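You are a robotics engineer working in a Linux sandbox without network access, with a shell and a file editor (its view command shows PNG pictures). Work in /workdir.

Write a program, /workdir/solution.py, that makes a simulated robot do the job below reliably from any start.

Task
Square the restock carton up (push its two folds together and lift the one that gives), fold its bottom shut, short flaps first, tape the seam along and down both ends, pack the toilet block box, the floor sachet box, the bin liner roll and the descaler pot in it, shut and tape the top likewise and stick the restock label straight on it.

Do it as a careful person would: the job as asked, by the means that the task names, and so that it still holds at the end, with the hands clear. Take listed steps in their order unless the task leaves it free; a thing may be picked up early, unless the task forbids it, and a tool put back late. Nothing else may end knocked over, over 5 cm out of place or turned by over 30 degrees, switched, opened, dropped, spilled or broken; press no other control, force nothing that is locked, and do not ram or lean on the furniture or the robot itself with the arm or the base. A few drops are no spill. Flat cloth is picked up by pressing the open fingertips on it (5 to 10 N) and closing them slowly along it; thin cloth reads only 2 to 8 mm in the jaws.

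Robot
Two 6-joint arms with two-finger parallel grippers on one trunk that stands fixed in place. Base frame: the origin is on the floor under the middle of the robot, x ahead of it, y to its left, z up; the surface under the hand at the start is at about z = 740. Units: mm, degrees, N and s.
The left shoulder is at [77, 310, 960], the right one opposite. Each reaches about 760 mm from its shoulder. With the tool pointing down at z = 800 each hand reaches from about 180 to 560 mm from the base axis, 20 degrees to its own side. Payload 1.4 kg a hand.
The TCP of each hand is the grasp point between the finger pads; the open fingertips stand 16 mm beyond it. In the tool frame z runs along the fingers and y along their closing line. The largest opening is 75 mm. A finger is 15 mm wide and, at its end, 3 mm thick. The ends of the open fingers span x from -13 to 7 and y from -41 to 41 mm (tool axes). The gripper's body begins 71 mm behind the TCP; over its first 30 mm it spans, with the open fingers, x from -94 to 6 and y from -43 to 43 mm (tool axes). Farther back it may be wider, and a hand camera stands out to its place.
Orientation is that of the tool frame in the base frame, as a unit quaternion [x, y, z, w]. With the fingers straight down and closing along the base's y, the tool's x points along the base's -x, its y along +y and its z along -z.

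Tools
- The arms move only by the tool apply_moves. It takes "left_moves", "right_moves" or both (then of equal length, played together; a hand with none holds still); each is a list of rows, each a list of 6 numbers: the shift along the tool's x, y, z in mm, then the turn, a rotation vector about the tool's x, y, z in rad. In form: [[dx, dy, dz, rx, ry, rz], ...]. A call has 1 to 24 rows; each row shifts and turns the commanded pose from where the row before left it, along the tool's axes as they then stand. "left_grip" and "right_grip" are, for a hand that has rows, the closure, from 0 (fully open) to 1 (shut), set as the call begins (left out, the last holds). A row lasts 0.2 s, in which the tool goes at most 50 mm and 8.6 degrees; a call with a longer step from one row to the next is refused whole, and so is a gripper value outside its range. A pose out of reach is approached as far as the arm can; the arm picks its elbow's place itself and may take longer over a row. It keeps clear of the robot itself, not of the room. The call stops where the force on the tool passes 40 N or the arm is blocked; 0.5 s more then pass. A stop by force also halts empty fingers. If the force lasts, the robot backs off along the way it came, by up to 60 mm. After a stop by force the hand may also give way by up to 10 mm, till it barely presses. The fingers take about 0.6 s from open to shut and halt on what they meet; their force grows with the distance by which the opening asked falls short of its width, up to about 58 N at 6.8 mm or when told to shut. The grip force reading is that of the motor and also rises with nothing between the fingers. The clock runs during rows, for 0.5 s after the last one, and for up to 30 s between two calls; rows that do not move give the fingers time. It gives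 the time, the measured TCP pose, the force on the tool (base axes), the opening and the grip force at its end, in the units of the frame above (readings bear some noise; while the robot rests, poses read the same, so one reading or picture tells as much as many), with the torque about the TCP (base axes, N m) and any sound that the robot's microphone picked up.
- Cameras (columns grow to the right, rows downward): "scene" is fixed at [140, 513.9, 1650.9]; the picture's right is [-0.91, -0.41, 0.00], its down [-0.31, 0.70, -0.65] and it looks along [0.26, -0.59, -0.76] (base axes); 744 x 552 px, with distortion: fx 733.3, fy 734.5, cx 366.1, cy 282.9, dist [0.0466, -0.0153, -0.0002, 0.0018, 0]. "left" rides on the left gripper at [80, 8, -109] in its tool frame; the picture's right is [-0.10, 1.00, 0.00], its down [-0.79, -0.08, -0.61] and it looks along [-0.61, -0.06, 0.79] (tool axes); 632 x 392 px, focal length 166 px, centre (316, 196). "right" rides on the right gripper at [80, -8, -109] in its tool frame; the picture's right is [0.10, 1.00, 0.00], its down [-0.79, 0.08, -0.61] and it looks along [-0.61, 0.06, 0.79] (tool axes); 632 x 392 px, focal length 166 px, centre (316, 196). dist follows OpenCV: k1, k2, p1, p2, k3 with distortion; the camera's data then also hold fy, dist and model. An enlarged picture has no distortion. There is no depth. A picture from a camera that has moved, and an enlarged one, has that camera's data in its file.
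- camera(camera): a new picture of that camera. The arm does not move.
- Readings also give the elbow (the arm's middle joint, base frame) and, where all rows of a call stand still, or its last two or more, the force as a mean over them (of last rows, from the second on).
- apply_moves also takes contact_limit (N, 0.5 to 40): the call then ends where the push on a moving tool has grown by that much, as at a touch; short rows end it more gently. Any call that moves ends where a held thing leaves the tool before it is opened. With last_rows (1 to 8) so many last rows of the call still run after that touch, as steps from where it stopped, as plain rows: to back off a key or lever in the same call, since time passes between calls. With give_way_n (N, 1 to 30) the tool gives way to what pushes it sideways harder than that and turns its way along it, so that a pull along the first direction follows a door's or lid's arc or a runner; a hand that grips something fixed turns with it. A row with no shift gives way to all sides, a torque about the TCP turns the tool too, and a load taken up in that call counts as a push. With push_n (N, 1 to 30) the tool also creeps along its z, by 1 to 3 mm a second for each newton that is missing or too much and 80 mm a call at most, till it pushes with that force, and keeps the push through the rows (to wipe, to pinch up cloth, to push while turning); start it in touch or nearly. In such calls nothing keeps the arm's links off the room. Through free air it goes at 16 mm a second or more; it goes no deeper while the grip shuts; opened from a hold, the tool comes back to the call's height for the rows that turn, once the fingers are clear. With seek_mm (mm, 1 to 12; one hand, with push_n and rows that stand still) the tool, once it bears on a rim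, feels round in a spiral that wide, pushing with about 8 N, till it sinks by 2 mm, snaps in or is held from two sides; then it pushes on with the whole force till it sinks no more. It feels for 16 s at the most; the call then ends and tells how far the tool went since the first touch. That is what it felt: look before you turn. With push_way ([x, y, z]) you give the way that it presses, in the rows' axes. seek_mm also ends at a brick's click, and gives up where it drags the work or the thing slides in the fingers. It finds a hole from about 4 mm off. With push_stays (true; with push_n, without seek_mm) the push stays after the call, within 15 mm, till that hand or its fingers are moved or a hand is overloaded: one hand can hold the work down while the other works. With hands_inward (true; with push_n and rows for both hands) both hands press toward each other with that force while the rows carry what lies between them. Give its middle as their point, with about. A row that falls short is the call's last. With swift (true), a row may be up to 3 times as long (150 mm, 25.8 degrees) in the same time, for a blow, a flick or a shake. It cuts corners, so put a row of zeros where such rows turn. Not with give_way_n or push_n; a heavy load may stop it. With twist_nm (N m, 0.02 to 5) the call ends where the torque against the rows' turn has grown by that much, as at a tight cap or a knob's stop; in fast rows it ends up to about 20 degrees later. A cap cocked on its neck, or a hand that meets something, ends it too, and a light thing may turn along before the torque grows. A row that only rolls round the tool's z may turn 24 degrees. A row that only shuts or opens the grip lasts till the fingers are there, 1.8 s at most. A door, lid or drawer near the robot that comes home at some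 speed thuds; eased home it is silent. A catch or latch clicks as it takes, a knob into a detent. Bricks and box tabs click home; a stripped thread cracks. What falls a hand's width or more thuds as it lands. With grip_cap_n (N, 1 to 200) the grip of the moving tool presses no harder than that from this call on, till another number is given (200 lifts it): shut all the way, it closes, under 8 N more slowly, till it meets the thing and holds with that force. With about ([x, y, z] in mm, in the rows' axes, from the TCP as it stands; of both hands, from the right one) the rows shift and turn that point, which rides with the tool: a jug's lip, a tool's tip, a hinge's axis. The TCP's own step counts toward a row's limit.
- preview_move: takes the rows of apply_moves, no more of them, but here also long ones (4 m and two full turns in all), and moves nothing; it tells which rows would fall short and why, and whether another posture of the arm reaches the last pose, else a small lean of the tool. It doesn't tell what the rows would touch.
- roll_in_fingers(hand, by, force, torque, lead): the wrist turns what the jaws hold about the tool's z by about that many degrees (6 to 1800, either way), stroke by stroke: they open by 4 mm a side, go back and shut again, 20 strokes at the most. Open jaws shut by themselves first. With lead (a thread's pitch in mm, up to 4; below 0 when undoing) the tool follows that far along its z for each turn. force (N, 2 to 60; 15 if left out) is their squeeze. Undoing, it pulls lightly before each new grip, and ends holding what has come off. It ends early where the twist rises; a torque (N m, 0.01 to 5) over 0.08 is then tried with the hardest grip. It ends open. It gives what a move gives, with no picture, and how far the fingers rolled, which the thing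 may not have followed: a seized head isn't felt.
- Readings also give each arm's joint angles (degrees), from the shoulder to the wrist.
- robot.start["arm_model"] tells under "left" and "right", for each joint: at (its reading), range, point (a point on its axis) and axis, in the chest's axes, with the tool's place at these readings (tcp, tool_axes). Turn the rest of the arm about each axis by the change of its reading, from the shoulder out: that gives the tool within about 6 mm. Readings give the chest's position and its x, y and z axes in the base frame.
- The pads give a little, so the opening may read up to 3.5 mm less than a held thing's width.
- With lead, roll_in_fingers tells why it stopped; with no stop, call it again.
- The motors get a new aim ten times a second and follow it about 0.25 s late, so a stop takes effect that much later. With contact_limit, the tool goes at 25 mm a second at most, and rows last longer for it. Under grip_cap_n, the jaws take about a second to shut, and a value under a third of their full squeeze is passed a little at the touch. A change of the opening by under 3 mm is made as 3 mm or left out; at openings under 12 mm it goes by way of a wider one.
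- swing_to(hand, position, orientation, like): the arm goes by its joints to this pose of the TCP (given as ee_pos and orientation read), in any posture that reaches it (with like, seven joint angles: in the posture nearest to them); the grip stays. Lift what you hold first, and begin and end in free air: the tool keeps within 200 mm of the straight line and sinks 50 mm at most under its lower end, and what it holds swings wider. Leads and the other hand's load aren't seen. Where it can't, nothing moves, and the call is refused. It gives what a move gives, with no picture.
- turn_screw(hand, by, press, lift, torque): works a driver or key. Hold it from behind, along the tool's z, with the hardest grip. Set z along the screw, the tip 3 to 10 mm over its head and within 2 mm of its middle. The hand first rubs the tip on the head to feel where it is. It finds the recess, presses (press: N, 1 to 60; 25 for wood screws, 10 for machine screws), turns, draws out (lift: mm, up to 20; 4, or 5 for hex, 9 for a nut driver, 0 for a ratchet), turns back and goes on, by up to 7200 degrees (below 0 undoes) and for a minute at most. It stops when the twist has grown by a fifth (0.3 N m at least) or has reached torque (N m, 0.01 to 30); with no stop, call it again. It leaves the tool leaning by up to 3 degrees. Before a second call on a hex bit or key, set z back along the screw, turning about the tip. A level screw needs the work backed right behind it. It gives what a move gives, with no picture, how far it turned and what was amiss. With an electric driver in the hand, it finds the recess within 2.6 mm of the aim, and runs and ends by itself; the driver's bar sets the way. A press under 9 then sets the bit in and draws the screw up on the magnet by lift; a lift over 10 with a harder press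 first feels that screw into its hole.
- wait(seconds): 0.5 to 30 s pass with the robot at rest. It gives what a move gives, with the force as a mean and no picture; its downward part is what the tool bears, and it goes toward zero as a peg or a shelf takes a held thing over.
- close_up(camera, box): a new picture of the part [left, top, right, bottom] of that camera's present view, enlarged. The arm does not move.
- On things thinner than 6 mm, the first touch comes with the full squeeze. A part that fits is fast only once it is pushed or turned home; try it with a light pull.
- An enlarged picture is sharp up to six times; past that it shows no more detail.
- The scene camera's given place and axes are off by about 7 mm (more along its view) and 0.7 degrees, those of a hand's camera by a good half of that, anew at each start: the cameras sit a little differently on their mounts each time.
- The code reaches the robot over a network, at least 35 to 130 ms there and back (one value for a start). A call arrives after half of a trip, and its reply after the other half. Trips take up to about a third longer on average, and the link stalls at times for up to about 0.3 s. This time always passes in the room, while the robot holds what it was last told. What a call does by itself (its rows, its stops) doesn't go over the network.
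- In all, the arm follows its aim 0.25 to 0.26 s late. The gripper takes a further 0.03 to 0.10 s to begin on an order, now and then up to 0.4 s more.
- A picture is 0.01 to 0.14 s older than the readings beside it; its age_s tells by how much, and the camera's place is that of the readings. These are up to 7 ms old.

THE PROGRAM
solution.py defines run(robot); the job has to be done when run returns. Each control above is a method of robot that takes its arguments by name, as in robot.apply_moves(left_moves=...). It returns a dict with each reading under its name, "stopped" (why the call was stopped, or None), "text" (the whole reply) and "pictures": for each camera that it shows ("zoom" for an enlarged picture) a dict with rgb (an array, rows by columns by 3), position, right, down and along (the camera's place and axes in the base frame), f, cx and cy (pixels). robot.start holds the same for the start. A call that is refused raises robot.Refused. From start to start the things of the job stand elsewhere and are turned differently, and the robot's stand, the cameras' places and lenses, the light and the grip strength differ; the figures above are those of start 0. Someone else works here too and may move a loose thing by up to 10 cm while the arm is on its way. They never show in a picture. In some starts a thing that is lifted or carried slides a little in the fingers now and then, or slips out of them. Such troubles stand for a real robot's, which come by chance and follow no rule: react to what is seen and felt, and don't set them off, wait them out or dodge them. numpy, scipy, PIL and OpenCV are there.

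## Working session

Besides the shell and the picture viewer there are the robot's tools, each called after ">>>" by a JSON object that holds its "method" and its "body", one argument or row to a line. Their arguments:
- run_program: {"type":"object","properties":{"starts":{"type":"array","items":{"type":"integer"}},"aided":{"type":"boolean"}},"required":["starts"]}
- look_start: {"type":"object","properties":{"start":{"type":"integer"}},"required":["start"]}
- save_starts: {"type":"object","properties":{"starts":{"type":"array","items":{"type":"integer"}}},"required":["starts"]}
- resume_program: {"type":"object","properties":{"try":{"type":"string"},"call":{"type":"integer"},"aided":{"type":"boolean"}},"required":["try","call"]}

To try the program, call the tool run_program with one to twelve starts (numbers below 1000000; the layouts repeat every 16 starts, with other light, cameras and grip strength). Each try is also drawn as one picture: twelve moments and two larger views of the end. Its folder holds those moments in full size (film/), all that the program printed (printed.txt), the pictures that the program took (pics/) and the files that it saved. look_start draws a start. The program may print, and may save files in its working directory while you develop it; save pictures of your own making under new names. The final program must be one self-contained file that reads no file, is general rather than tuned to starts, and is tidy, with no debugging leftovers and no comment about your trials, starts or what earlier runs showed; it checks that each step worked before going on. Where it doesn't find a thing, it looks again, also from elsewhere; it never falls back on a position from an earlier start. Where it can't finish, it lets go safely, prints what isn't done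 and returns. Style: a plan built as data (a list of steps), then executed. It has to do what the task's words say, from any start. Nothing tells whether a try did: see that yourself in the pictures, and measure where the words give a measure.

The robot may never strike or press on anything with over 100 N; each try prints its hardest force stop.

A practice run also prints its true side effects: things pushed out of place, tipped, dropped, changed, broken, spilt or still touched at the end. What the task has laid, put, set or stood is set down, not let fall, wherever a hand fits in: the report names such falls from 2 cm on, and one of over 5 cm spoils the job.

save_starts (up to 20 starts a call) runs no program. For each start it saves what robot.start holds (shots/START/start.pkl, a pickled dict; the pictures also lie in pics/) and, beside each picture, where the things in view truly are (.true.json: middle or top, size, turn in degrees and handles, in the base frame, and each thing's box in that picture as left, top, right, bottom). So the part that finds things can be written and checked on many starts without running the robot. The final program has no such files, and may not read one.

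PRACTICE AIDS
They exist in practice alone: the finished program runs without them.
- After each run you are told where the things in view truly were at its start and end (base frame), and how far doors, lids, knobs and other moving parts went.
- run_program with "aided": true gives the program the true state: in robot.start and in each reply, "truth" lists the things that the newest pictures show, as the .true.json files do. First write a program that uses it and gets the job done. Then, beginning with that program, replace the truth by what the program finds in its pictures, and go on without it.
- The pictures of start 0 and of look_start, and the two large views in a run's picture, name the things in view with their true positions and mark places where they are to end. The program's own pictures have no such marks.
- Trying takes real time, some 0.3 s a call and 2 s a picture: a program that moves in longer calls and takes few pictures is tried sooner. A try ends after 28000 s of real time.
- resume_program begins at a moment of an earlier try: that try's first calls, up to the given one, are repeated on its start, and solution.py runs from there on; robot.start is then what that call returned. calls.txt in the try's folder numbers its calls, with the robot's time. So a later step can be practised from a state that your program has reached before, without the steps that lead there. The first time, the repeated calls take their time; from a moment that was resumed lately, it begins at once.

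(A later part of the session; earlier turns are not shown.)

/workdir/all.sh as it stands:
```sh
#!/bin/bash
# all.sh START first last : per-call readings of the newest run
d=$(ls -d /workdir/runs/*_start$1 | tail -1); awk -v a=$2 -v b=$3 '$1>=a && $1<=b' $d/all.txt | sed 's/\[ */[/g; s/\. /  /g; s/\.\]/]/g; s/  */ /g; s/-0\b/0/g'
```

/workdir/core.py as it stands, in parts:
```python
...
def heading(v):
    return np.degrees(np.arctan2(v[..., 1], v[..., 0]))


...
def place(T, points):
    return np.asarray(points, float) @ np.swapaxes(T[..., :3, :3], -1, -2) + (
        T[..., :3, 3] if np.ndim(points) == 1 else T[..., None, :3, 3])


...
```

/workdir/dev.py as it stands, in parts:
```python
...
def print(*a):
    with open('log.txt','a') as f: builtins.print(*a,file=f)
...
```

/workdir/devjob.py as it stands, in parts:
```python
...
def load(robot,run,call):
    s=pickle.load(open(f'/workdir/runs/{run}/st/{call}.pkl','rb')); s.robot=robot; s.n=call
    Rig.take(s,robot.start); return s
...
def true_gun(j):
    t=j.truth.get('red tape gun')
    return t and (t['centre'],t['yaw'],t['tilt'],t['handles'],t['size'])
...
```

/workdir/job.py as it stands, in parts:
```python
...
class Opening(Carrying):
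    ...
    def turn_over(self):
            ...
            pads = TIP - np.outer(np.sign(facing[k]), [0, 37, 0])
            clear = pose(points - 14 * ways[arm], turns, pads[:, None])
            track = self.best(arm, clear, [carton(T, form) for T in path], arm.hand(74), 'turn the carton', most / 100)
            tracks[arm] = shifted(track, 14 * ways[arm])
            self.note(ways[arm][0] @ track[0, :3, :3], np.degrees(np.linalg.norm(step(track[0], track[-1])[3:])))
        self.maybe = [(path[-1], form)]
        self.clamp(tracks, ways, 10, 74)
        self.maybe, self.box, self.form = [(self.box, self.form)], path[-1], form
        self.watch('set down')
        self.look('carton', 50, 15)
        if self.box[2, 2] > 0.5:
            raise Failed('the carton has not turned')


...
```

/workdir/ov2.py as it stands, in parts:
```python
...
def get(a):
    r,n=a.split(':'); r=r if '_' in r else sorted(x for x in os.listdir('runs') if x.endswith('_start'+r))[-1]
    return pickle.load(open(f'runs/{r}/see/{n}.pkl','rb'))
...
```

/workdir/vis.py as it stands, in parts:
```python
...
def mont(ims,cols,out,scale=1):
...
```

```bash
cd /workdir; grep -n -E "see|#####|TROUBLE|^      \[" runs/071_start45/log.txt | cut -c1-150 | sed -n 16,52p; python3 - <<'EOF'
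import sys; sys.argv=['x']
from ov2 import *
for n in range(12,26):
    d=get(f'071_start45:{n}')
    if d['name']=='carton': print(n,d['form'].corner,d['guess'][:3,3].round(),d['T'][:3,3].round(),d['Q'][:3,3].round(),len(d['views']),[v.arm.name for v in d['views']])
EOF
C=2 S=1 python3 ov2.py 071_start45:12 071_start45:13 071_start45:15  071_start45:16
```

```text
22:      [ 471. -209.  754.] hd 98 z [99.  7. 14.] bB0 bW178 fB0 fT0 lB0 lT0 lW2 rB0 rW2
24:      [ 471. -209.  754.] hd 98 z [99.  7. 14.] bB0 bW178 fB0 fT0 lB0 lT0 lW2 rB0 rW2
26:##### 2 square the carton up t 138.7 call 78 cpu 59 real 492 MB 283 2470
28:  see 12 flat carton 2 [ 468. -134.  742.] 91 [67. 38.] ERR [-2.  1.  0.] 1.1
33:      [ 470. -184.  808.] hd 88 z [100.  -2.  -3.] bB0 bT0 bW129 fB0 lB0 lT0 lW51 rB0 rT0 rW51
36:      [ 471. -126.  828.] hd 90 z [100.   0.  -0.] bB0 bT0 bW90 fB0 fT0 lW90 rB0 rT0 rW90
38:      [470. -90. 786.] hd 90 z [100.   1.   0.] bB0 bT0 bW45 fB0 fT0 lW135 rB0 rT0 rW135
39:  see 13 carton 1 [ 470. -157.  827.] 91 [66. 37.] ERR [ 1. 15. -4.] 0.0
40:##### 3 stand it bottom up t 200.5 call 108 cpu 62 real 625 MB 283 2406
42:  see 14 carton 1 [ 466. -156.  827.] 90 [67. 21.] ERR [-4. 16. -2.] 0.4
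43:  see 15 carton 1 [ 479. -140.  827.] 91 [61. 23.] ERR [ 9. 33. -2.] 0.6
45:!!!!! TROUBLE Failed('the carton was not where it had been') [761, 293, 100]
47:      [ 470. -173.  829.] hd 90 z [100.  -0.   1.] bB0 bT0 bW98 fB0 lB0 lW82 rB0 rT0 rW82
48:  see 16 carton 2 [ 473. -137.  827.] 91 [68. 22.] ERR [ 3. 36. -2.] 1.3
49:  see 17 carton 4 [ 460. -123.  827.] 91 [68. 23.] ERR [-9. 49. -1.] -0.2
50:##### 3 stand it bottom up t 239.7 call 129 cpu 79 real 692 MB 283 2378
52:  see 18 carton 1 [ 469. -132.  827.] 79 [67.  8.] ERR [-0. 41. -2.] -10.9
53:  see 19 carton 2 [ 466. -159.  827.] 77 [78.  6.] ERR [-3. 13. -2.] -12.7
54:  see 20 carton 4 [ 463. -210.  827.] 91 [69. 18.] ERR [ -6. -38.   0.] 0.8
56:!!!!! TROUBLE Failed('the carton was not where it had been') [761, 293, 100]
58:      [ 469. -172.  827.] hd 90 z [100.   0.  -1.] bB0 bT0 bW98 fB0 lB0 lT0 lW82 rB0 rW82
59:  see 21 carton 1 [ 478. -151.  827.] 102 [63. 13.] ERR [ 9. 22. -2.] 11.7
60:  see 22 carton 2 [ 484. -115.  827.] 91 [55. 26.] ERR [14. 57. -4.] 0.3
61:##### 3 stand it bottom up t 293.9 call 151 cpu 99 real 783 MB 283 2366
63:  see 23 carton 1 [ 467. -122.  827.] 77 [68. 10.] ERR [-2. 51. -2.] -12.6
64:  see 24 carton 2 [ 463. -199.  827.] 91 [66. 18.] ERR [ -6. -27.  -2.] 1.2
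65:  see 25 carton 4 [ 465. -201.  827.] 91 [74. 17.] ERR [ -4. -29.   0.] 1.1
66:  see 26 carton 4 [ 485. -203.  827.] 91 [78. 22.] ERR [ 16. -32.   0.] 0.0
68:!!!!! TROUBLE Failed('the carton was not where it had been') [761, 293, 100]
70:      [ 469. -171.  827.] hd 91 z [100.   1.  -1.] bB0 bT0 bW98 fB0 fT0 lB0 lT0 lW82 rB0
71:  see 27 carton 2 [ 463. -154.  827.] 93 [72. 14.] ERR [-7. 19. -2.] 2.5
72:  see 28 carton 4 [ 486. -115.  827.] 94 [65. 13.] ERR [16. 57. -2.] 3.7
73:  see 29 carton 4 [ 412. -194.  827.] 91 [71. 15.] ERR [-58. -22.  -1.] 0.7
74:  see 30 carton 4 [ 466. -132.  827.] 92 [72. 19.] ERR [-3. 40. -1.] 1.3
75:##### 3 stand it bottom up t 387.4 call 185 cpu 154 real 986 MB 283 2351
77:  see 31 carton 1 [ 489. -133.  827.] 91 [71. 14.] ERR [19. 40. -2.] 1.0
78:  see 32 carton 2 [ 462. -130.  827.] 91 [63. 19.] ERR [-8. 43. -2.] 0.6
13 80 [ 469. -171.  827.] [ 470. -157.  827.] [ 469. -172.  831.] 1 ['right']
14 74.0 [ 470. -157.  827.] [ 466. -156.  827.] [ 470. -173.  829.] 1 ['right']
15 74.0 [ 470. -157.  827.] [ 479. -140.  827.] [ 470. -173.  829.] 1 ['right']
16 56.0 [ 479. -140.  827.] [ 473. -137.  827.] [ 470. -173.  829.] 2 ['left', 'right']
17 56.0 [ 479. -140.  827.] [ 460. -123.  827.] [ 469. -172.  828.] 4 ['left', 'right', 'left', 'right']
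18 50.0 [ 460. -123.  827.] [ 469. -132.  827.] [ 470. -173.  829.] 1 ['right']
19 50.0 [ 460. -123.  827.] [ 466. -159.  827.] [ 470. -173.  829.] 2 ['left', 'right']
20 50.0 [ 460. -123.  827.] [ 463. -210.  827.] [ 469. -172.  827.] 4 ['left', 'right', 'left', 'right']
21 50.0 [ 463. -210.  827.] [ 478. -151.  827.] [ 470. -173.  829.] 1 ['right']
22 50.0 [ 463. -210.  827.] [ 484. -115.  827.] [ 469. -172.  831.] 2 ['right', 'right']
23 50.0 [ 484. -115.  827.] [ 467. -122.  827.] [ 470. -173.  829.] 1 ['right']
24 50.0 [ 484. -115.  827.] [ 463. -199.  827.] [ 470. -173.  829.] 2 ['left', 'right']
25 50.0 [ 484. -115.  827.] [ 465. -201.  827.] [ 469. -172.  827.] 4 ['left', 'right', 'left', 'right']
```

View /workdir/v/a.png

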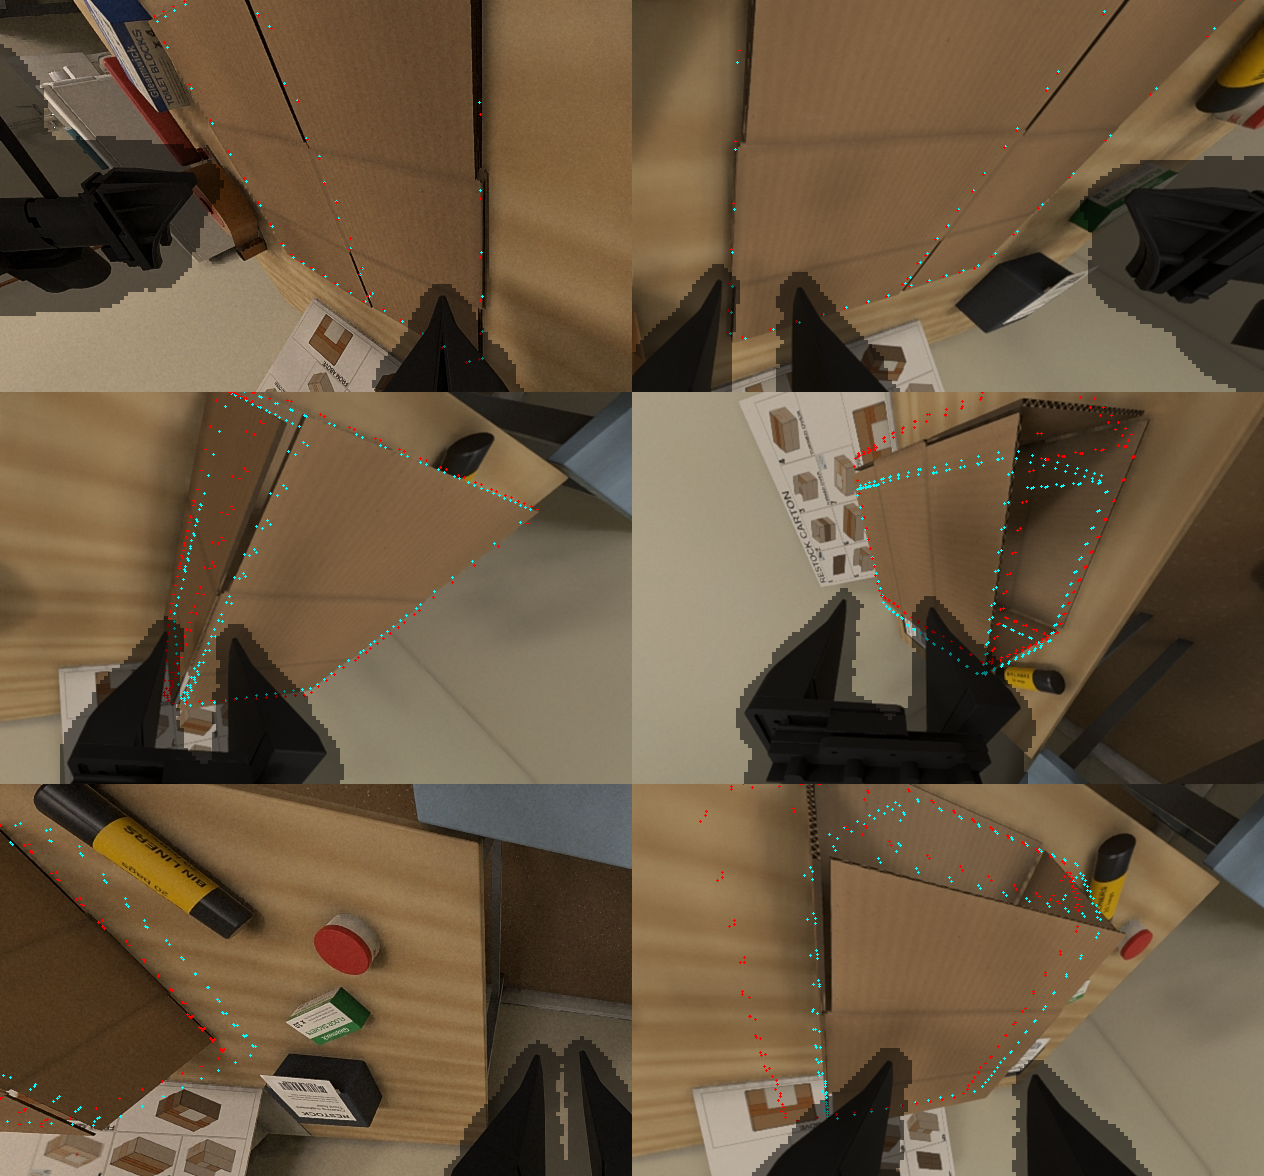

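```bash
cd /workdir; for s in 37 38 39 40 42 43 47; do echo "== $s"; awk '/##### 12/{f=1} /##### 13/{f=0} f' runs/071_start$s/log.txt | grep -E "clamped|^      \[|TROUBLE|turn the carton|set down" | sed -E 's/ err / e/g; s/ w7[0-9]//g; s/ bB.*//' | paste -sd' ' | sed 's/clamped/\nclamped/g; s/set down/\nset down/g; s/!!!!!/\n!!/g' | cut -c1-210 | head -9; done | head -64
```

```text
== 37

clamped 247 #296 t655 | l [341. -57. 884.] e[ 1.  0. -2.] F[-3.  2. -2.] w0 | r [ 504. -244.  890.] e[5. 6. 4.] F[13. -7.  2.] w0       [ 446. -130.  876.] hd 136 z [   0.    0. -100.] 
clamped 248 #299 t658 | l [370. -31. 884.] e[-7. -2. -2.] F[-7.  8.  2.] w0 | r [ 474. -256.  889.] e[5. 5. 3.] F[ 9. -7.  0.] w0       [ 447. -130.  876.] hd 120 z [  -0.    0. -100.]    turn the carton left s
!! TROUBLE Failed('the robot stopped: stopped in row 3 (left hand): the arm was blocked (hand on something outside); the commanded pose is now the measured one') [761, 335, 25, 35, 393]       [ 448. -102.  876.
clamped 247 #331 t729 | l [335.   1. 886.] e[-3.  0. -0.] F[-6.  6. -0.] w0 | r [ 423. -230.  885.] e[-3.  3. -1.] F[-5.  0.  0.] w0       [ 418. -100.  876.] hd 113 z [  -0.    0. -100.] 
clamped 247 #334 t732 | l [373. -12. 885.] e[-5. -0. -1.] F[-6.  8. -0.] w0 | r [ 443. -249.  885.] e[-1.  4. -1.] F[-6.  0.  1.] w0       [ 446. -119.  876.] hd 110 z [  -0.    0. -100.]    turn the carton lef
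clamped 286 #346 t755 | l [359. -26. 883.] e[  3.  36. -32.] F[-3. 13. -7.] | r [ 421. -247.  906.] e[ 1. -3.  4.] F[  2. -11.  -1.]       [451. -97. 897.] hd 101 z [ -9. -13. -99.] 
clamped 173 #349 t759 | l [ 387.  -76. 1007.] e[ 10. -22.  29.] F[-5.  3. -1.] | r [ 405. -204.  973.] e[-27.  35.   6.] F[-4.  2. -2.]       [ 461. -131.  829.] hd 122 z [-84. -54.   0.] 
!! TROUBLE Failed('the carton has slipped from between the hands') [761, 335, 29]       [ 461. -131.  829.] hd 122 z [-84. -54.   0.]
== 38

clamped 248 #257 t542 | l [363. -58. 885.] e[-3. -0. -1.] F[-6.  4. -0.] w0 | r [ 512. -257.  886.] e[-1.  3. -0.] F[ 9. -7. -1.] w0       [ 469. -131.  876.] hd 130 z [  -0.   -0. -100.] 
clamped 249 #260 t545 | l [400. -30. 885.] e[-9. -2. -1.] F[-7.  8.  1.] w0 | r [ 492. -261.  886.] e[1. 3. 0.] F[  9. -10.   0.] w0       [ 480. -128.  876.] hd 117 z [   0.    0. -100.]    turn the carton lef
clamped 239 #273 t575 | l [383. -57. 909.] e[-3.  2. -8.] F[-3.  9. -4.] | r [ 438. -238.  902.] e[-6.  6. -1.] F[ 2. -9. -1.]       [ 489. -124.  895.] hd 107 z [-18.  -9. -98.] 
clamped 240 #276 t579 | l [404. -51. 969.] e[-4.  2. -8.] F[-7.  9. -2.] | r [ 454. -234.  967.] e[-3.  6. -0.] F[-3. -6. -3.]       [ 458. -137.  891.] hd 107 z [-95. -29.  -6.] 
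clamped 240 #279 t583 | l [423. -45. 932.] e[-3.  2. -8.] F[-9.  9. -2.] | r [ 461. -232.  935.] e[1. 7. 1.] F[ 6. -9.  2.]       [ 454. -139.  856.] hd 108 z [-95. -30.   7.] 
set down #282 t587 | l [468. -14. 932.] e[-1.  2. -5.] F[-2.  0. -2.] | r [ 523. -238.  933.] e[-0. -1. -2.] F[-8.  2. -2.]       [ 512. -125.  829.] hd 109 z [-94. -33.   0.]
== 39

clamped 252 #293 t608 | l [348. -58. 878.] e[-0.  1. -8.] F[-3.  4. -1.] w0 | r [ 504. -256.  881.] e[ 1. -0. -5.] F[11. -8. -1.] w0       [ 459. -129.  876.] hd 129 z [   0.    0. -100.] 
clamped 250 #296 t610 | l [376. -31. 883.] e[-4. -2. -3.] F[-6.  8.  0.] w0 | r [ 472. -263.  883.] e[ 1.  0. -3.] F[ 12. -12.  -2.] w0       [ 454. -131.  876.] hd 115 z [  -0.    0. -100.]    turn the carton 
clamped 247 #309 t644 | l [341. -73. 882.] e[-10.  -7. -14.] F[-4.  6. -6.] | r [ 428. -242.  931.] e[11. -0. 22.] F[ 2. -6.  2.]       [ 453. -139.  878.] hd 110 z [  -0.    1. -100.] 
!! TROUBLE Failed('the carton has slipped from between the hands') [761, 335, 29]       [ 461. -130.  901.] hd 105 z [-15.  11. -98.]    turn the carton left score 0.96 room 16.0 z [ 0.5 -0.5 -0.7]    turn the 
clamped 241 #330 t685 | l [345. -43. 911.] e[ 3.  3. -3.] F[-6. 10. -5.] | r [ 397. -226.  902.] e[-5.  4. -1.] F[ 3. -6. -2.]       [ 452. -114.  894.] hd 105 z [-24.  -7. -97.] 
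clamped 242 #333 t688 | l [367. -38. 969.] e[ 3.  3. -7.] F[-7. 10. -4.] | r [ 413. -224.  966.] e[-4.  4. -1.] F[-2. -7. -1.]       [ 420. -127.  888.] hd 104 z [-97. -25.  -3.] 
clamped 242 #336 t691 | l [376. -36. 935.] e[ 2.  2. -7.] F[-7.  9.  1.] | r [ 418. -222.  933.] e[-2.  4. -1.] F[ 1. -9. -1.]       [ 416. -130.  850.] hd 105 z [-96. -26.   7.] 
set down #339 t696 | l [431. -18. 942.] e[ 1.  1. -3.] F[ 0. -0. -2.] | r [ 488. -239.  936.] e[-2.  0. -3.] F[-2.  1. -4.]       [ 482. -128.  829.] hd 107 z [-96. -30.  -0.]
== 40

clamped 251 #258 t534 | l [370. -54. 884.] e[-2.  2. -2.] F[-8.  6. -1.] w0 | r [ 526. -250.  881.] e[ 1.  3. -5.] F[11. -7. -1.] w0       [ 480. -123.  876.] hd 130 z [  -1.   -0. -100.] 
clamped 249 #261 t537 | l [407. -26. 886.] e[-2.  1. -0.] F[-10.   8.   2.] w0 | r [ 497. -258.  883.] e[ 2.  4. -3.] F[ 12. -10.  -2.] w0       [ 479. -129.  876.] hd 114 z [  -1.    0. -100.]    turn the cart
clamped 293 #273 t560 | l [399. -18. 891.] e[ 13.  38. -26.] F[-3. 13. -8.] | r [ 442. -246.  901.] e[ 4. -8. -1.] F[ -2. -13.  -2.]       [486. -95. 890.] hd 95 z [ -4. -10. -99.] 
clamped 238 #276 t564 | l [406. -50. 974.] e[-3.  1. -3.] F[-4.  8. -2.] | r [ 452. -227.  967.] e[1. 7. 3.] F[-1. -6. -1.]       [ 501. -119.  905.] hd 108 z [-43. -11. -90.] 
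!! TROUBLE Failed('the carton has slipped from between the hands') [761, 335, 29]       [ 501. -119.  905.] hd 108 z [-43. -11. -90.] 
clamped 248 #295 t598 | l [349. -31. 887.] e[-1. -1.  1.] F[-7.  9.  2.] w0 | r [ 417. -269.  885.] e[-2.  1. -1.] F[-2. -6.  0.] w0       [ 401. -142.  876.] hd 108 z [  -1.    0. -100.] 
clamped 248 #298 t600 | l [401. -22. 886.] e[-4. -2. -0.] F[-7.  8.  1.] w0 | r [ 458. -263.  885.] e[-2.  1. -1.] F[-4. -6.  0.] w0       [ 405. -148.  876.] hd 106 z [   0.    0. -100.]    turn the carton lef
clamped 240 #310 t629 | l [319. -75. 911.] e[ 1.  0. -2.] F[-4.  9. -4.] | r [ 370. -252.  902.] e[-4.  4.  0.] F[-1. -7. -1.]       [ 433. -146.  893.] hd 104 z [-24.  -6. -97.] 
== 42

clamped 251 #276 t592 | l [339. -67. 885.] e[-3.  2. -1.] F[-2.  2. -3.] w0 | r [ 493. -265.  883.] e[-1.  2. -3.] F[ 6. -4. -1.] w0       [ 451. -135.  876.] hd 130 z [  -1.   -0. -100.] 
clamped 251 #279 t594 | l [360. -38. 886.] e[-5.  1. -0.] F[-7.  9.  1.] w0 | r [ 454. -271.  885.] e[ 1.  2. -1.] F[ 10. -12.  -2.] w0       [ 451. -132.  876.] hd 116 z [  -1.    0. -100.]    turn the carton 
clamped 245 #291 t623 | l [350. -60. 908.] e[-2.  1. -2.] F[-3.  7. -7.] | r [ 423. -235.  933.] e[ 6.  5. 24.] F[ 2. -6.  1.]       [ 458. -132.  876.] hd 107 z [  -1.    0. -100.] 
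!! TROUBLE Failed('the carton has slipped from between the hands') [761, 335, 29]       [ 458. -132.  876.] hd 107 z [  -1.    0. -100.]    turn the carton left score 0.97 room 28.0 z [ 0.9 -0.4 -0.3]    turn t
clamped 243 #312 t681 | l [349. -52. 895.] e[ 0.  2. -1.] F[-3.  8. -5.] | r [ 406. -233.  900.] e[-3.  2. -2.] F[ 3. -8. -4.]       [ 458. -122.  894.] hd 106 z [-25.  -7. -97.] 
clamped 242 #315 t685 | l [355. -53. 958.] e[-1.  1. -6.] F[-10.  13.  -4.] | r [ 420. -231.  965.] e[-1.  2. -2.] F[-1. -7. -2.]       [ 437. -131.  894.] hd 108 z [-90. -30. -31.] 
clamped 242 #318 t688 | l [370. -46. 934.] e[ 1.  3. -5.] F[-8. 10. -2.] | r [ 422. -229.  934.] e[-2.  4. -0.] F[  3. -10.   1.]       [ 423. -135.  852.] hd 107 z [-96. -30.   1.] 
set down #321 t693 | l [397. -33. 942.] e[-1.  1. -2.] F[ 0. -1. -2.] | r [ 469. -250.  933.] e[-1. -1. -3.] F[-2.  1. -3.]       [ 461. -137.  829.] hd 109 z [-94. -33.   0.]
== 43

clamped 252 #272 t582 | l [354. -53. 881.] e[-4. -1. -5.] F[-9.  7.  2.] w0 | r [ 514. -248.  876.] e[  1.   0. -10.] F[13. -8. -2.] w0       [ 472. -117.  876.] hd 130 z [  -1.   -0. -100.] 
clamped 252 #275 t585 | l [391. -28. 882.] e[-7. -2. -4.] F[-11.   9.   2.] w0 | r [ 489. -260.  878.] e[ 3.  0. -8.] F[ 11. -10.  -2.] w0       [ 482. -123.  876.] hd 116 z [  -0.   -0. -100.]    turn the cart
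clamped 164 #288 t610 | l [384. -93. 959.] e[-10. -39.  42.] F[-0. -0. -4.] | r [ 412. -207.  902.] e[-30.  35.  -1.] F[ 1. -2. -3.]       [500. -88. 876.] hd 98 z [  -0.   -0. -100.] 
!! TROUBLE Failed('the carton has slipped from between the hands') [761, 335, 29]       [500. -88. 876.] hd 98 z [  -0.   -0. -100.]    turn the carton left score 1.05 room 24.0 z [ 0.8 -0.6 -0.3]    turn the c
clamped 240 #309 t655 | l [411.  -6. 909.] e[ 1.  0. -0.] F[-3.  8. -4.] | r [ 428. -191.  901.] e[-4.  3. -2.] F[ 1. -8. -6.]       [506. -87. 895.] hd 97 z [-25.  -3. -97.] 
clamped 241 #312 t658 | l [425.  -9. 967.] e[-1.  0. -5.] F[-8. 11. -2.] | r [ 440. -194.  965.] e[-4.  4. -3.] F[-5. -7. -2.]       [465. -95. 884.] hd 96 z [-99. -11.   0.] 
clamped 241 #315 t662 | l [435.  -6. 936.] e[-1.  2. -3.] F[-2.  9.  2.] | r [ 442. -192.  934.] e[-5.  5. -0.] F[ 1. -8.  2.]       [456. -96. 847.] hd 95 z [-98.  -9.  17.] 
set down #318 t666 | l [475. -14. 936.] e[ 0.  1. -5.] F[-2.  1. -3.] | r [ 482. -240.  940.] e[-1. -1. -2.] F[ 5. -0. -1.]       [ 506. -123.  829.] hd 94 z [-100.   -8.   -0.]
== 47

clamped 249 #262 t557 | l [339. -51. 882.] e[-3.  2. -4.] F[-6.  6. -0.] w0 | r [ 491. -248.  887.] e[-1.  5.  1.] F[ 5. -4. -1.] w0       [ 446. -123.  876.] hd 130 z [  -0.   -0. -100.] 
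clamped 250 #265 t560 | l [372. -27. 884.] e[-6.  1. -2.] F[-5.  6.  4.] w0 | r [ 468. -258.  887.] e[1. 3. 1.] F[ 8. -8.  0.] w0       [ 450. -126.  876.] hd 118 z [   0.    0. -100.]    turn the carton left s
clamped 156 #278 t587 | l [ 345. -111.  941.] e[ -7. -47.  45.] F[ 1.  0. -4.] | r [ 385. -208.  905.] e[-35.  35.   3.] F[-1. -1. -2.]       [449. -84. 876.] hd 106 z [  -0.    0. -100.] 
!! TROUBLE Failed('the carton has slipped from between the hands') [761, 335, 29]       [449. -84. 876.] hd 106 z [  -0.    0. -100.] 
```

```bash
cd /workdir; awk '/##### 12/{f=1} /##### 13/{f=0} f' runs/071_start42/log.txt | grep -vE "^      \[" | cut -c1-140 | head -22; ./all.sh 42 283 291 | cut -c1-260; python3 - <<'EOF'
from vis import *
import glob
ims=[]
for s,n in ((37,346),(42,291),(47,278),(40,273),(39,309),(38,273)):
    f=glob.glob(f'runs/071_start{s}/w/{n:04d}*')[0]; i=np.array(Image.open(f).convert('RGB')); cv2.putText(i,f'{s} {n}',(5,35),0,1.2,(0,255,255),2); ims.append(i)
mont(ims,3,'v/a.png',0.6)
EOF
```

```text
##### 12 lay the carton on its side t 574.0 call 269 cpu 119 real 1537 MB 286 2565
   shove both score 0.57 [ 0.5 -0.7 -0.5] [ 0.1  0.9 -0.5]
clamped 251 #276 t592 | l [339. -67. 885.] err [-3.  2. -1.] F[-2.  2. -3.] w0 | r [ 493. -265.  883.] err [-1.  2. -3.] F[ 6. -4. -1.] w0
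clamped 251 #279 t594 | l [360. -38. 886.] err [-5.  1. -0.] F[-7.  9.  1.] w0 | r [ 454. -271.  885.] err [ 1.  2. -1.] F[ 10. -12.  -2.] w
  see 28 carton 2 [ 456. -132.  876.] 107 [77. 39.] ERR [ 1. -1. -0.] 0.1
   turn the carton left score 1.03 room 23.0 z [ 0.8 -0.6 -0.3]
   [-0.1 -0.6  0.8] 84.0
   turn the carton right score 0.24 room 11.0 z [ 0.7  0.7 -0.1]
   [0.1 0.9 0.5] 68.0
clamped 245 #291 t623 | l [350. -60. 908.] err [-2.  1. -2.] F[-3.  7. -7.] w74 | r [ 423. -235.  933.] err [ 6.  5. 24.] F[ 2. -6.  1.] w74
PRINT Could not lay the carton on its side: the carton has slipped from between the hands.
!!!!! TROUBLE Failed('the carton has slipped from between the hands') [761, 335, 29]
trouble #292 t623 | l [350. -60. 908.] err [-2.  1. -2.] F[-3.  7. -7.] w74 | r [ 423. -235.  933.] err [ 6.  5. 24.] F[ 2. -6.  1.] w74
  see 29 carton 1 [ 452. -121.  876.] 108 [69. 35.] ERR [-2.  4. -0.] 0.8
##### 12 lay the carton on its side t 646.6 call 304 cpu 125 real 1697 MB 286 2466
   turn the carton left score 0.97 room 28.0 z [ 0.9 -0.4 -0.3]
   [-0.4 -0.7  0.6] 84.0
   turn the carton right score 0.42 room 6.0 z [ 0.5  0.9 -0.1]
   [-0.1  0.7  0.7] 55.0
clamped 243 #312 t681 | l [349. -52. 895.] err [ 0.  2. -1.] F[-3.  8. -5.] w74 | r [ 406. -233.  900.] err [-3.  2. -2.] F[ 3. -8. -4.] w74
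clamped 242 #315 t685 | l [355. -53. 958.] err [-1.  1. -6.] F[-10.  13.  -4.] w74 | r [ 420. -231.  965.] err [-1.  2. -2.] F[-1. -7. -2.] 
clamped 242 #318 t688 | l [370. -46. 934.] err [ 1.  3. -5.] F[-8. 10. -2.] w74 | r [ 422. -229.  934.] err [-2.  4. -0.] F[  3. -10.   1.] 
285 606.8 | l [351 -49 930] e[10 -4 26] P[0 0 0] F[2 1 5] w74 q[58 8 146 -51 111 19] | r [435 -286 919] e[-1 1 1] P[0 0 0] F[1 0 -2] w0 q[-22 47 78 78 33 2]
287 618.0 | l [349 -46 923] e[8 -2 18] P[0 0 0] F[1 0 4] w74 q[58 9 147 -50 111 19] | r [421 -256 934] e[3 3 29] P[0 0 0] F[-4 0 14] w74 q[-21 15 155 -72 20 0]
288 620.0 | l [368 -28 867] e[1 4 0] P[0 0 0] F[-2 3 1] w74 q[59 20 145 -55 111 19] | r [464 -274 927] e[26 -9 60] P[0 0 0] F[0 -4 31] w74 q[-18 23 155 -88 25 5]
289 621.5 | l [369 -31 870] e[2 1 3] P[3 -10 0] F[-4 12 -2] w74 q[59 20 144 -55 111 19] | r [462 -271 925] e[24 -6 58] P[-3 10 0] F[6 -13 30] w73 q[-18 23 155 -88 25 5]
290 622.7 | l [369 -30 898] e[-2 1 -2] P[3 -10 0] F[-3 7 -7] w74 q[56 10 140 -37 106 24] | r [451 -259 927] e[8 6 27] P[-3 10 0] F[2 -6 1] w74 q[-16 7 152 -50 26 -7]
```

View /workdir/v/a.png

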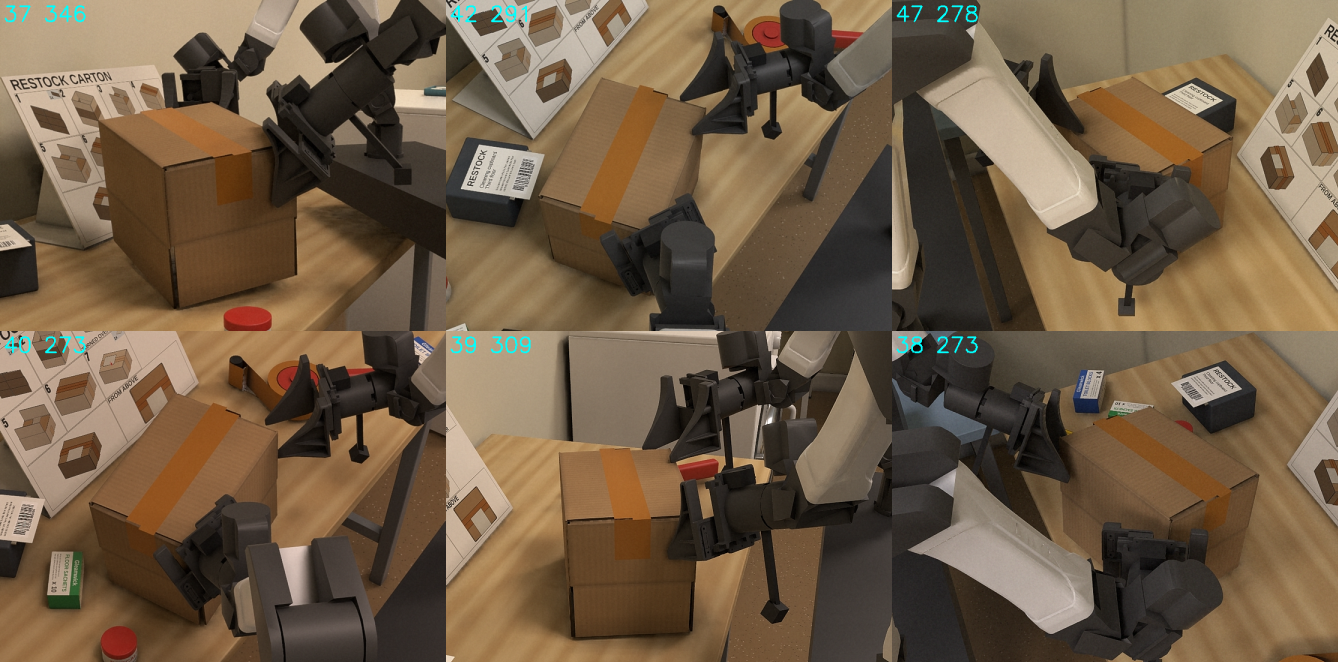

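```bash
cd /workdir; for s in 42 37; do echo "== $s"; awk '/##### 26/{f=1} f' runs/071_start$s/log.txt | grep -vE "^      \[" | sed -E 's/\| l \[[^|]*\|/|/' | cut -c1-150 | head -27; done
```

```text
== 42
##### 26 tape the top t 1119.2 call 510 cpu 200 real 2873 MB 291 2609
  see 51 tape gun 1 [ 586. -607.  769.] 31 [75. 41.] ERR [-3.  4.  0.] 1.0
gripped #516 t1135 | r [ 404. -678.  754.] err [ 1. -0. -2.] F[-2.  4.  2.] w22
(-133.0, -66.0, 80.0, 5.0, 0.0) #520 roller [-128.8    0.2  -69.4] err [ 4.2  0.2 -3.4] gam 79 tilt [-0.3  0.4] F [-12.2  -3.1  -5.6] w 21.8 L [88. -7
(-133.0, -7.0, 80.0, 5.0, -0.8) #521 roller [-128.3   -2.8   -8.5] err [ 0.5 -2.8 -1.5] gam 80 tilt [-0.3 -0.1] F [-4.6  0.5 -6.6] w 21.8 L [88. -7. 5
(-111.0, 28.0, 90.0, 0.0, 0.0) #522 roller [-103.6    0.    24.5] err [ 3.2  0.  -3.5] gam 89 tilt [-0.1  0.5] F [-8.9 -4.5 -2.8] w 21.8 L [89. -7. 58
(-111.0, 11.0, 90.0, 0.0, 7.0) #523 roller [-104.7    0.6   10.5] err [ 2.1  0.6 -0.5] gam 90 tilt [0.3 0.4] F [-0.6 -0.1  5.7] w 21.8 L [88. -7. 59.]
(-60.0, 11.0, 92.0, 0.5, 7.0) #524 roller [-61.6  -4.7  11.6] err [-5.8 -4.7  1.1] gam 93 tilt [ 0.5 -0.4] F [-4.1 -1.9  4.2] w 21.8 L [88. -7. 59.] r
(10.0, 11.0, 95.0, 0.5, 7.0) #525 roller [ 9.9 -3.7 12.2] err [-4.3 -3.7  1.6] gam 96 tilt [ 0.1 -0.5] F [-3.1 -2.2  3. ] w 21.8 L [88. -7. 58.] rip 2
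   hold the carton left score 1.51 room 37.0 z [-0.1 -0.6 -0.8]
half #531 t1170 | r [ 461. -120. 1054.] err [2. 1. 2.] F[ 4. -1.  3.] w22
(112.0, 11.0, 128.0, 0.5, 7.0) #533 roller [112.5  -3.3  12.5] err [-3.7 -3.3  2. ] gam 129 tilt [ 0.1 -0.2] F [-2.3  1.9  2.8] w 21.8 L [ 95. -55.  5
(148.0, -16.0, 155.0, 0.0, 0.0) #535 roller [153.6  -2.3 -20.6] err [ 1.4 -2.3 -4.1] gam 154 tilt [-3.1 -0.2] F [-1.8  0.7  0.4] w 21.8 L [ 95. -55.  
(134.0, -16.0, 155.0, -4.5, 0.0) #536 roller [133.7   3.2 -17.6] err [-4.4  3.2 -1.2] gam 155 tilt [-2.3  0.6] F [ 7.5 -2.5 -8.8] w 21.8 L [ 97. -54. 
(134.0, -66.0, 155.0, -4.5, 0.5) #537 roller [135.   -1.2 -65.4] err [ 1.3 -1.2  1.1] gam 155 tilt [-3.4 -0.3] F [6.  3.  0.7] w 21.8 L [ 97. -54.  54
   rips 2 9 3
(136.2, -64.0, 130.0, -4.5, 0.0) #538 roller [134.7  -3.2 -63.7] err [-1.2 -3.2  0.7] gam 130 tilt [-0.2 -0.3] F [ 5.5 -4.4 -5.5] w 21.8 L [ 97. -53. 
  >> 539 1192.6 ['heard: snap']
(139.9, -64.0, 122.0, -4.5, 0.0) #539 roller [137.9  -7.4 -54.8] err [-1.7 -7.4  9.7] gam 123 tilt [-0.2 -1.6] F [ 8.8 -2.7 -0.8] w 21.8 L [ 96. -53. 
(165.0, 35.0, 115.0, 0.0, 0.0) #541 roller [167.6  -0.1  31.9] err [ 2.9 -0.1 -2.6] gam 114 tilt [-0.1  0.1] F [ 1.4 -0.2 -9.6] w 21.8 L [ 94. -54.  5
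taped #544 t1201 | r [ 302.   33. 1068.] err [-0.  1. -2.] F[-0.  1. -7.] w22
lowered #550 t1220 | r [ 417. -681.  777.] err [14. -3. 21.] F[-3.  3.  0.] w22
      
PRINT Could not tape the top: something is in the way of the tape gun.
!!!!! TROUBLE Failed('something is in the way of the tape gun') [761, 591, 294, 279]
trouble #552 t1222 | r [ 405. -677.  817.] err [ 2.  1. -4.] F[-0. -0. -6.] w22
      
== 37
##### 26 tape the top t 1216.5 call 556 cpu 190 real 2925 MB 294 2612
  see 54 tape gun 1 [ 294. -661.  769.] 0 [76. 45.] ERR [-1.  1.  0.] 0.1
gripped #563 t1236 | r [ 101. -627.  756.] err [ 1.  1. -0.] F[1. 0. 2.] w22
(-133.0, -66.0, 80.0, 5.0, 0.0) #568 roller [-117.2    3.1  -68.7] err [15.8  3.1 -2.7] gam 77 tilt [0.2 1.2] F [-5.4 -1.3 -5.6] w 21.8 L [91. -4. 56.
(-133.0, -7.0, 80.0, 5.0, -0.8) #569 roller [-58.8   4.8  -2.2] err [58.4  4.8  4.8] gam 71 tilt [-2.6  1.9] F [-0.7 -2.4 -6.3] w 21.8 L [90. -4. 56.]
PRINT Could not tape the top: the roller is stuck.
!!!!! TROUBLE Failed('the roller is stuck') [761, 567, 541]
trouble #570 t1256 | r [ 579. -219. 1014.] err [-18.  24.  -9.] F[ 2.  1. -6.] w22
lowered #583 t1287 | r [ 114. -649.  782.] err [ 14. -20.  26.] F[-0. -3.  6.] w22
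      
PRINT While letting go: something is in the way of the tape gun.
!!!!! TROUBLE Failed('something is in the way of the tape gun') [492, 469, 294, 279]
trouble #585 t1289 | r [  99. -629.  820.] err [-2. -0. -1.] F[-0. -1. -7.] w22
      
lowered #596 t1300 | r [ 118. -638.  778.] err [ 18. -10.  22.] F[-2. -0.  8.] w22
      
PRINT While letting go: something is in the way of the tape gun.
!!!!! TROUBLE Failed('something is in the way of the tape gun') [492, 469, 294, 279]
trouble #598 t1301 | r [ 104. -629.  821.] err [ 3. -0.  0.] F[ 0.  0. -6.] w22
      
lowered #609 t1312 | r [ 116. -638.  777.] err [ 15. -10.  21.] F[-2. -1.  6.] w22
      
PRINT While letting go: something is in the way of the tape gun.
!!!!! TROUBLE Failed('something is in the way of the tape gun') [492, 469, 294, 279]
trouble #611 t1314 | r [ 102. -630.  821.] err [ 1. -2.  0.] F[-1. -5. -6.] w22
      
he way of the tape gun
```

```bash
cd /workdir; python3 - <<'EOF'
from vis import *
import glob,pickle
from devjob import *
ims=[]
for s,ns in ((42,(516,544,550)),(37,(563,570,583))):
  for n in ns:
    f=glob.glob(f'runs/071_start{s}/w/{n:04d}*')[0]; i=np.array(Image.open(f).convert('RGB')); cv2.putText(i,f'{s} {n}',(5,35),0,1.2,(0,255,255),2); ims.append(i)
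    j=pickle.load(open(f'runs/071_start{s}/st/{n}.pkl','rb')); G=j.right.now@np.linalg.inv(TAPING_GRIP)
    print(s,n,true_gun(j),'| believed roller',G[:3,3].round(),'handle',place(G,HANDLE).round(),heading(G[:3,0]).round())
mont(ims,3,'v/a.png',0.6)
EOF
./all.sh 42 545 550 | cut -d'|' -f1,3 | cut -c1-160
```

```text
42 516 ([440.0, -636.0, 769.0], 31.0, 0, [[369.0, -699.0, 769.0]], [307.0, 125.0, 58.0]) | believed roller [ 587. -607.  766.] handle [ 368. -700.  767.] 31.0
42 544 ([309.0, -7.0, 1021.0], -40.0, 92, [[267.0, 30.0, 1098.0]], [307.0, 125.0, 58.0]) | believed roller [328. -11. 878.] handle [ 281.   36. 1106.] -45.0
42 550 ([453.0, -640.0, 780.0], 31.0, 7, [[382.0, -702.0, 791.0]], [307.0, 125.0, 58.0]) | believed roller [ 599. -611.  804.] handle [ 381. -703.  787.] 31.0
37 563 ([153.0, -611.0, 769.0], -1.0, 0, [[60.0, -627.0, 769.0]], [307.0, 125.0, 58.0]) | believed roller [ 294. -661.  768.] handle [  59. -627.  769.] 0.0
37 570 ([597.0, -201.0, 965.0], 81.0, 115, [[577.0, -240.0, 1050.0]], [307.0, 125.0, 58.0]) | believed roller [ 493. -171.  844.] handle [ 582. -236. 1054.] 145.0
37 583 ([169.0, -635.0, 774.0], -3.0, 5, [[75.0, -648.0, 780.0]], [307.0, 125.0, 58.0]) | believed roller [ 303. -687.  820.] handle [  71. -646.  790.] -2.0
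545 1206.8 | r [329 -11 879] e[-1 3 -2] P[0 0 0] F[0 1 -6] w22 q[67 -18 136 -16 116 -20]
547 1217.7 | r [585 -610 832] e[-1 -4 -2] P[0 0 0] F[-6 8 -4] w22 q[-57 60 51 67 79 92]
548 1219.0 | r [590 -610 805] e[4 -3 11] P[0 0 0] F[-1 1 -1] w22 q[-57 62 56 60 78 92]
549 1220.2 | r [599 -611 804] e[13 -4 35] P[0 0 0] F[-3 3 0] w22 q[-57 64 56 56 74 92]
```

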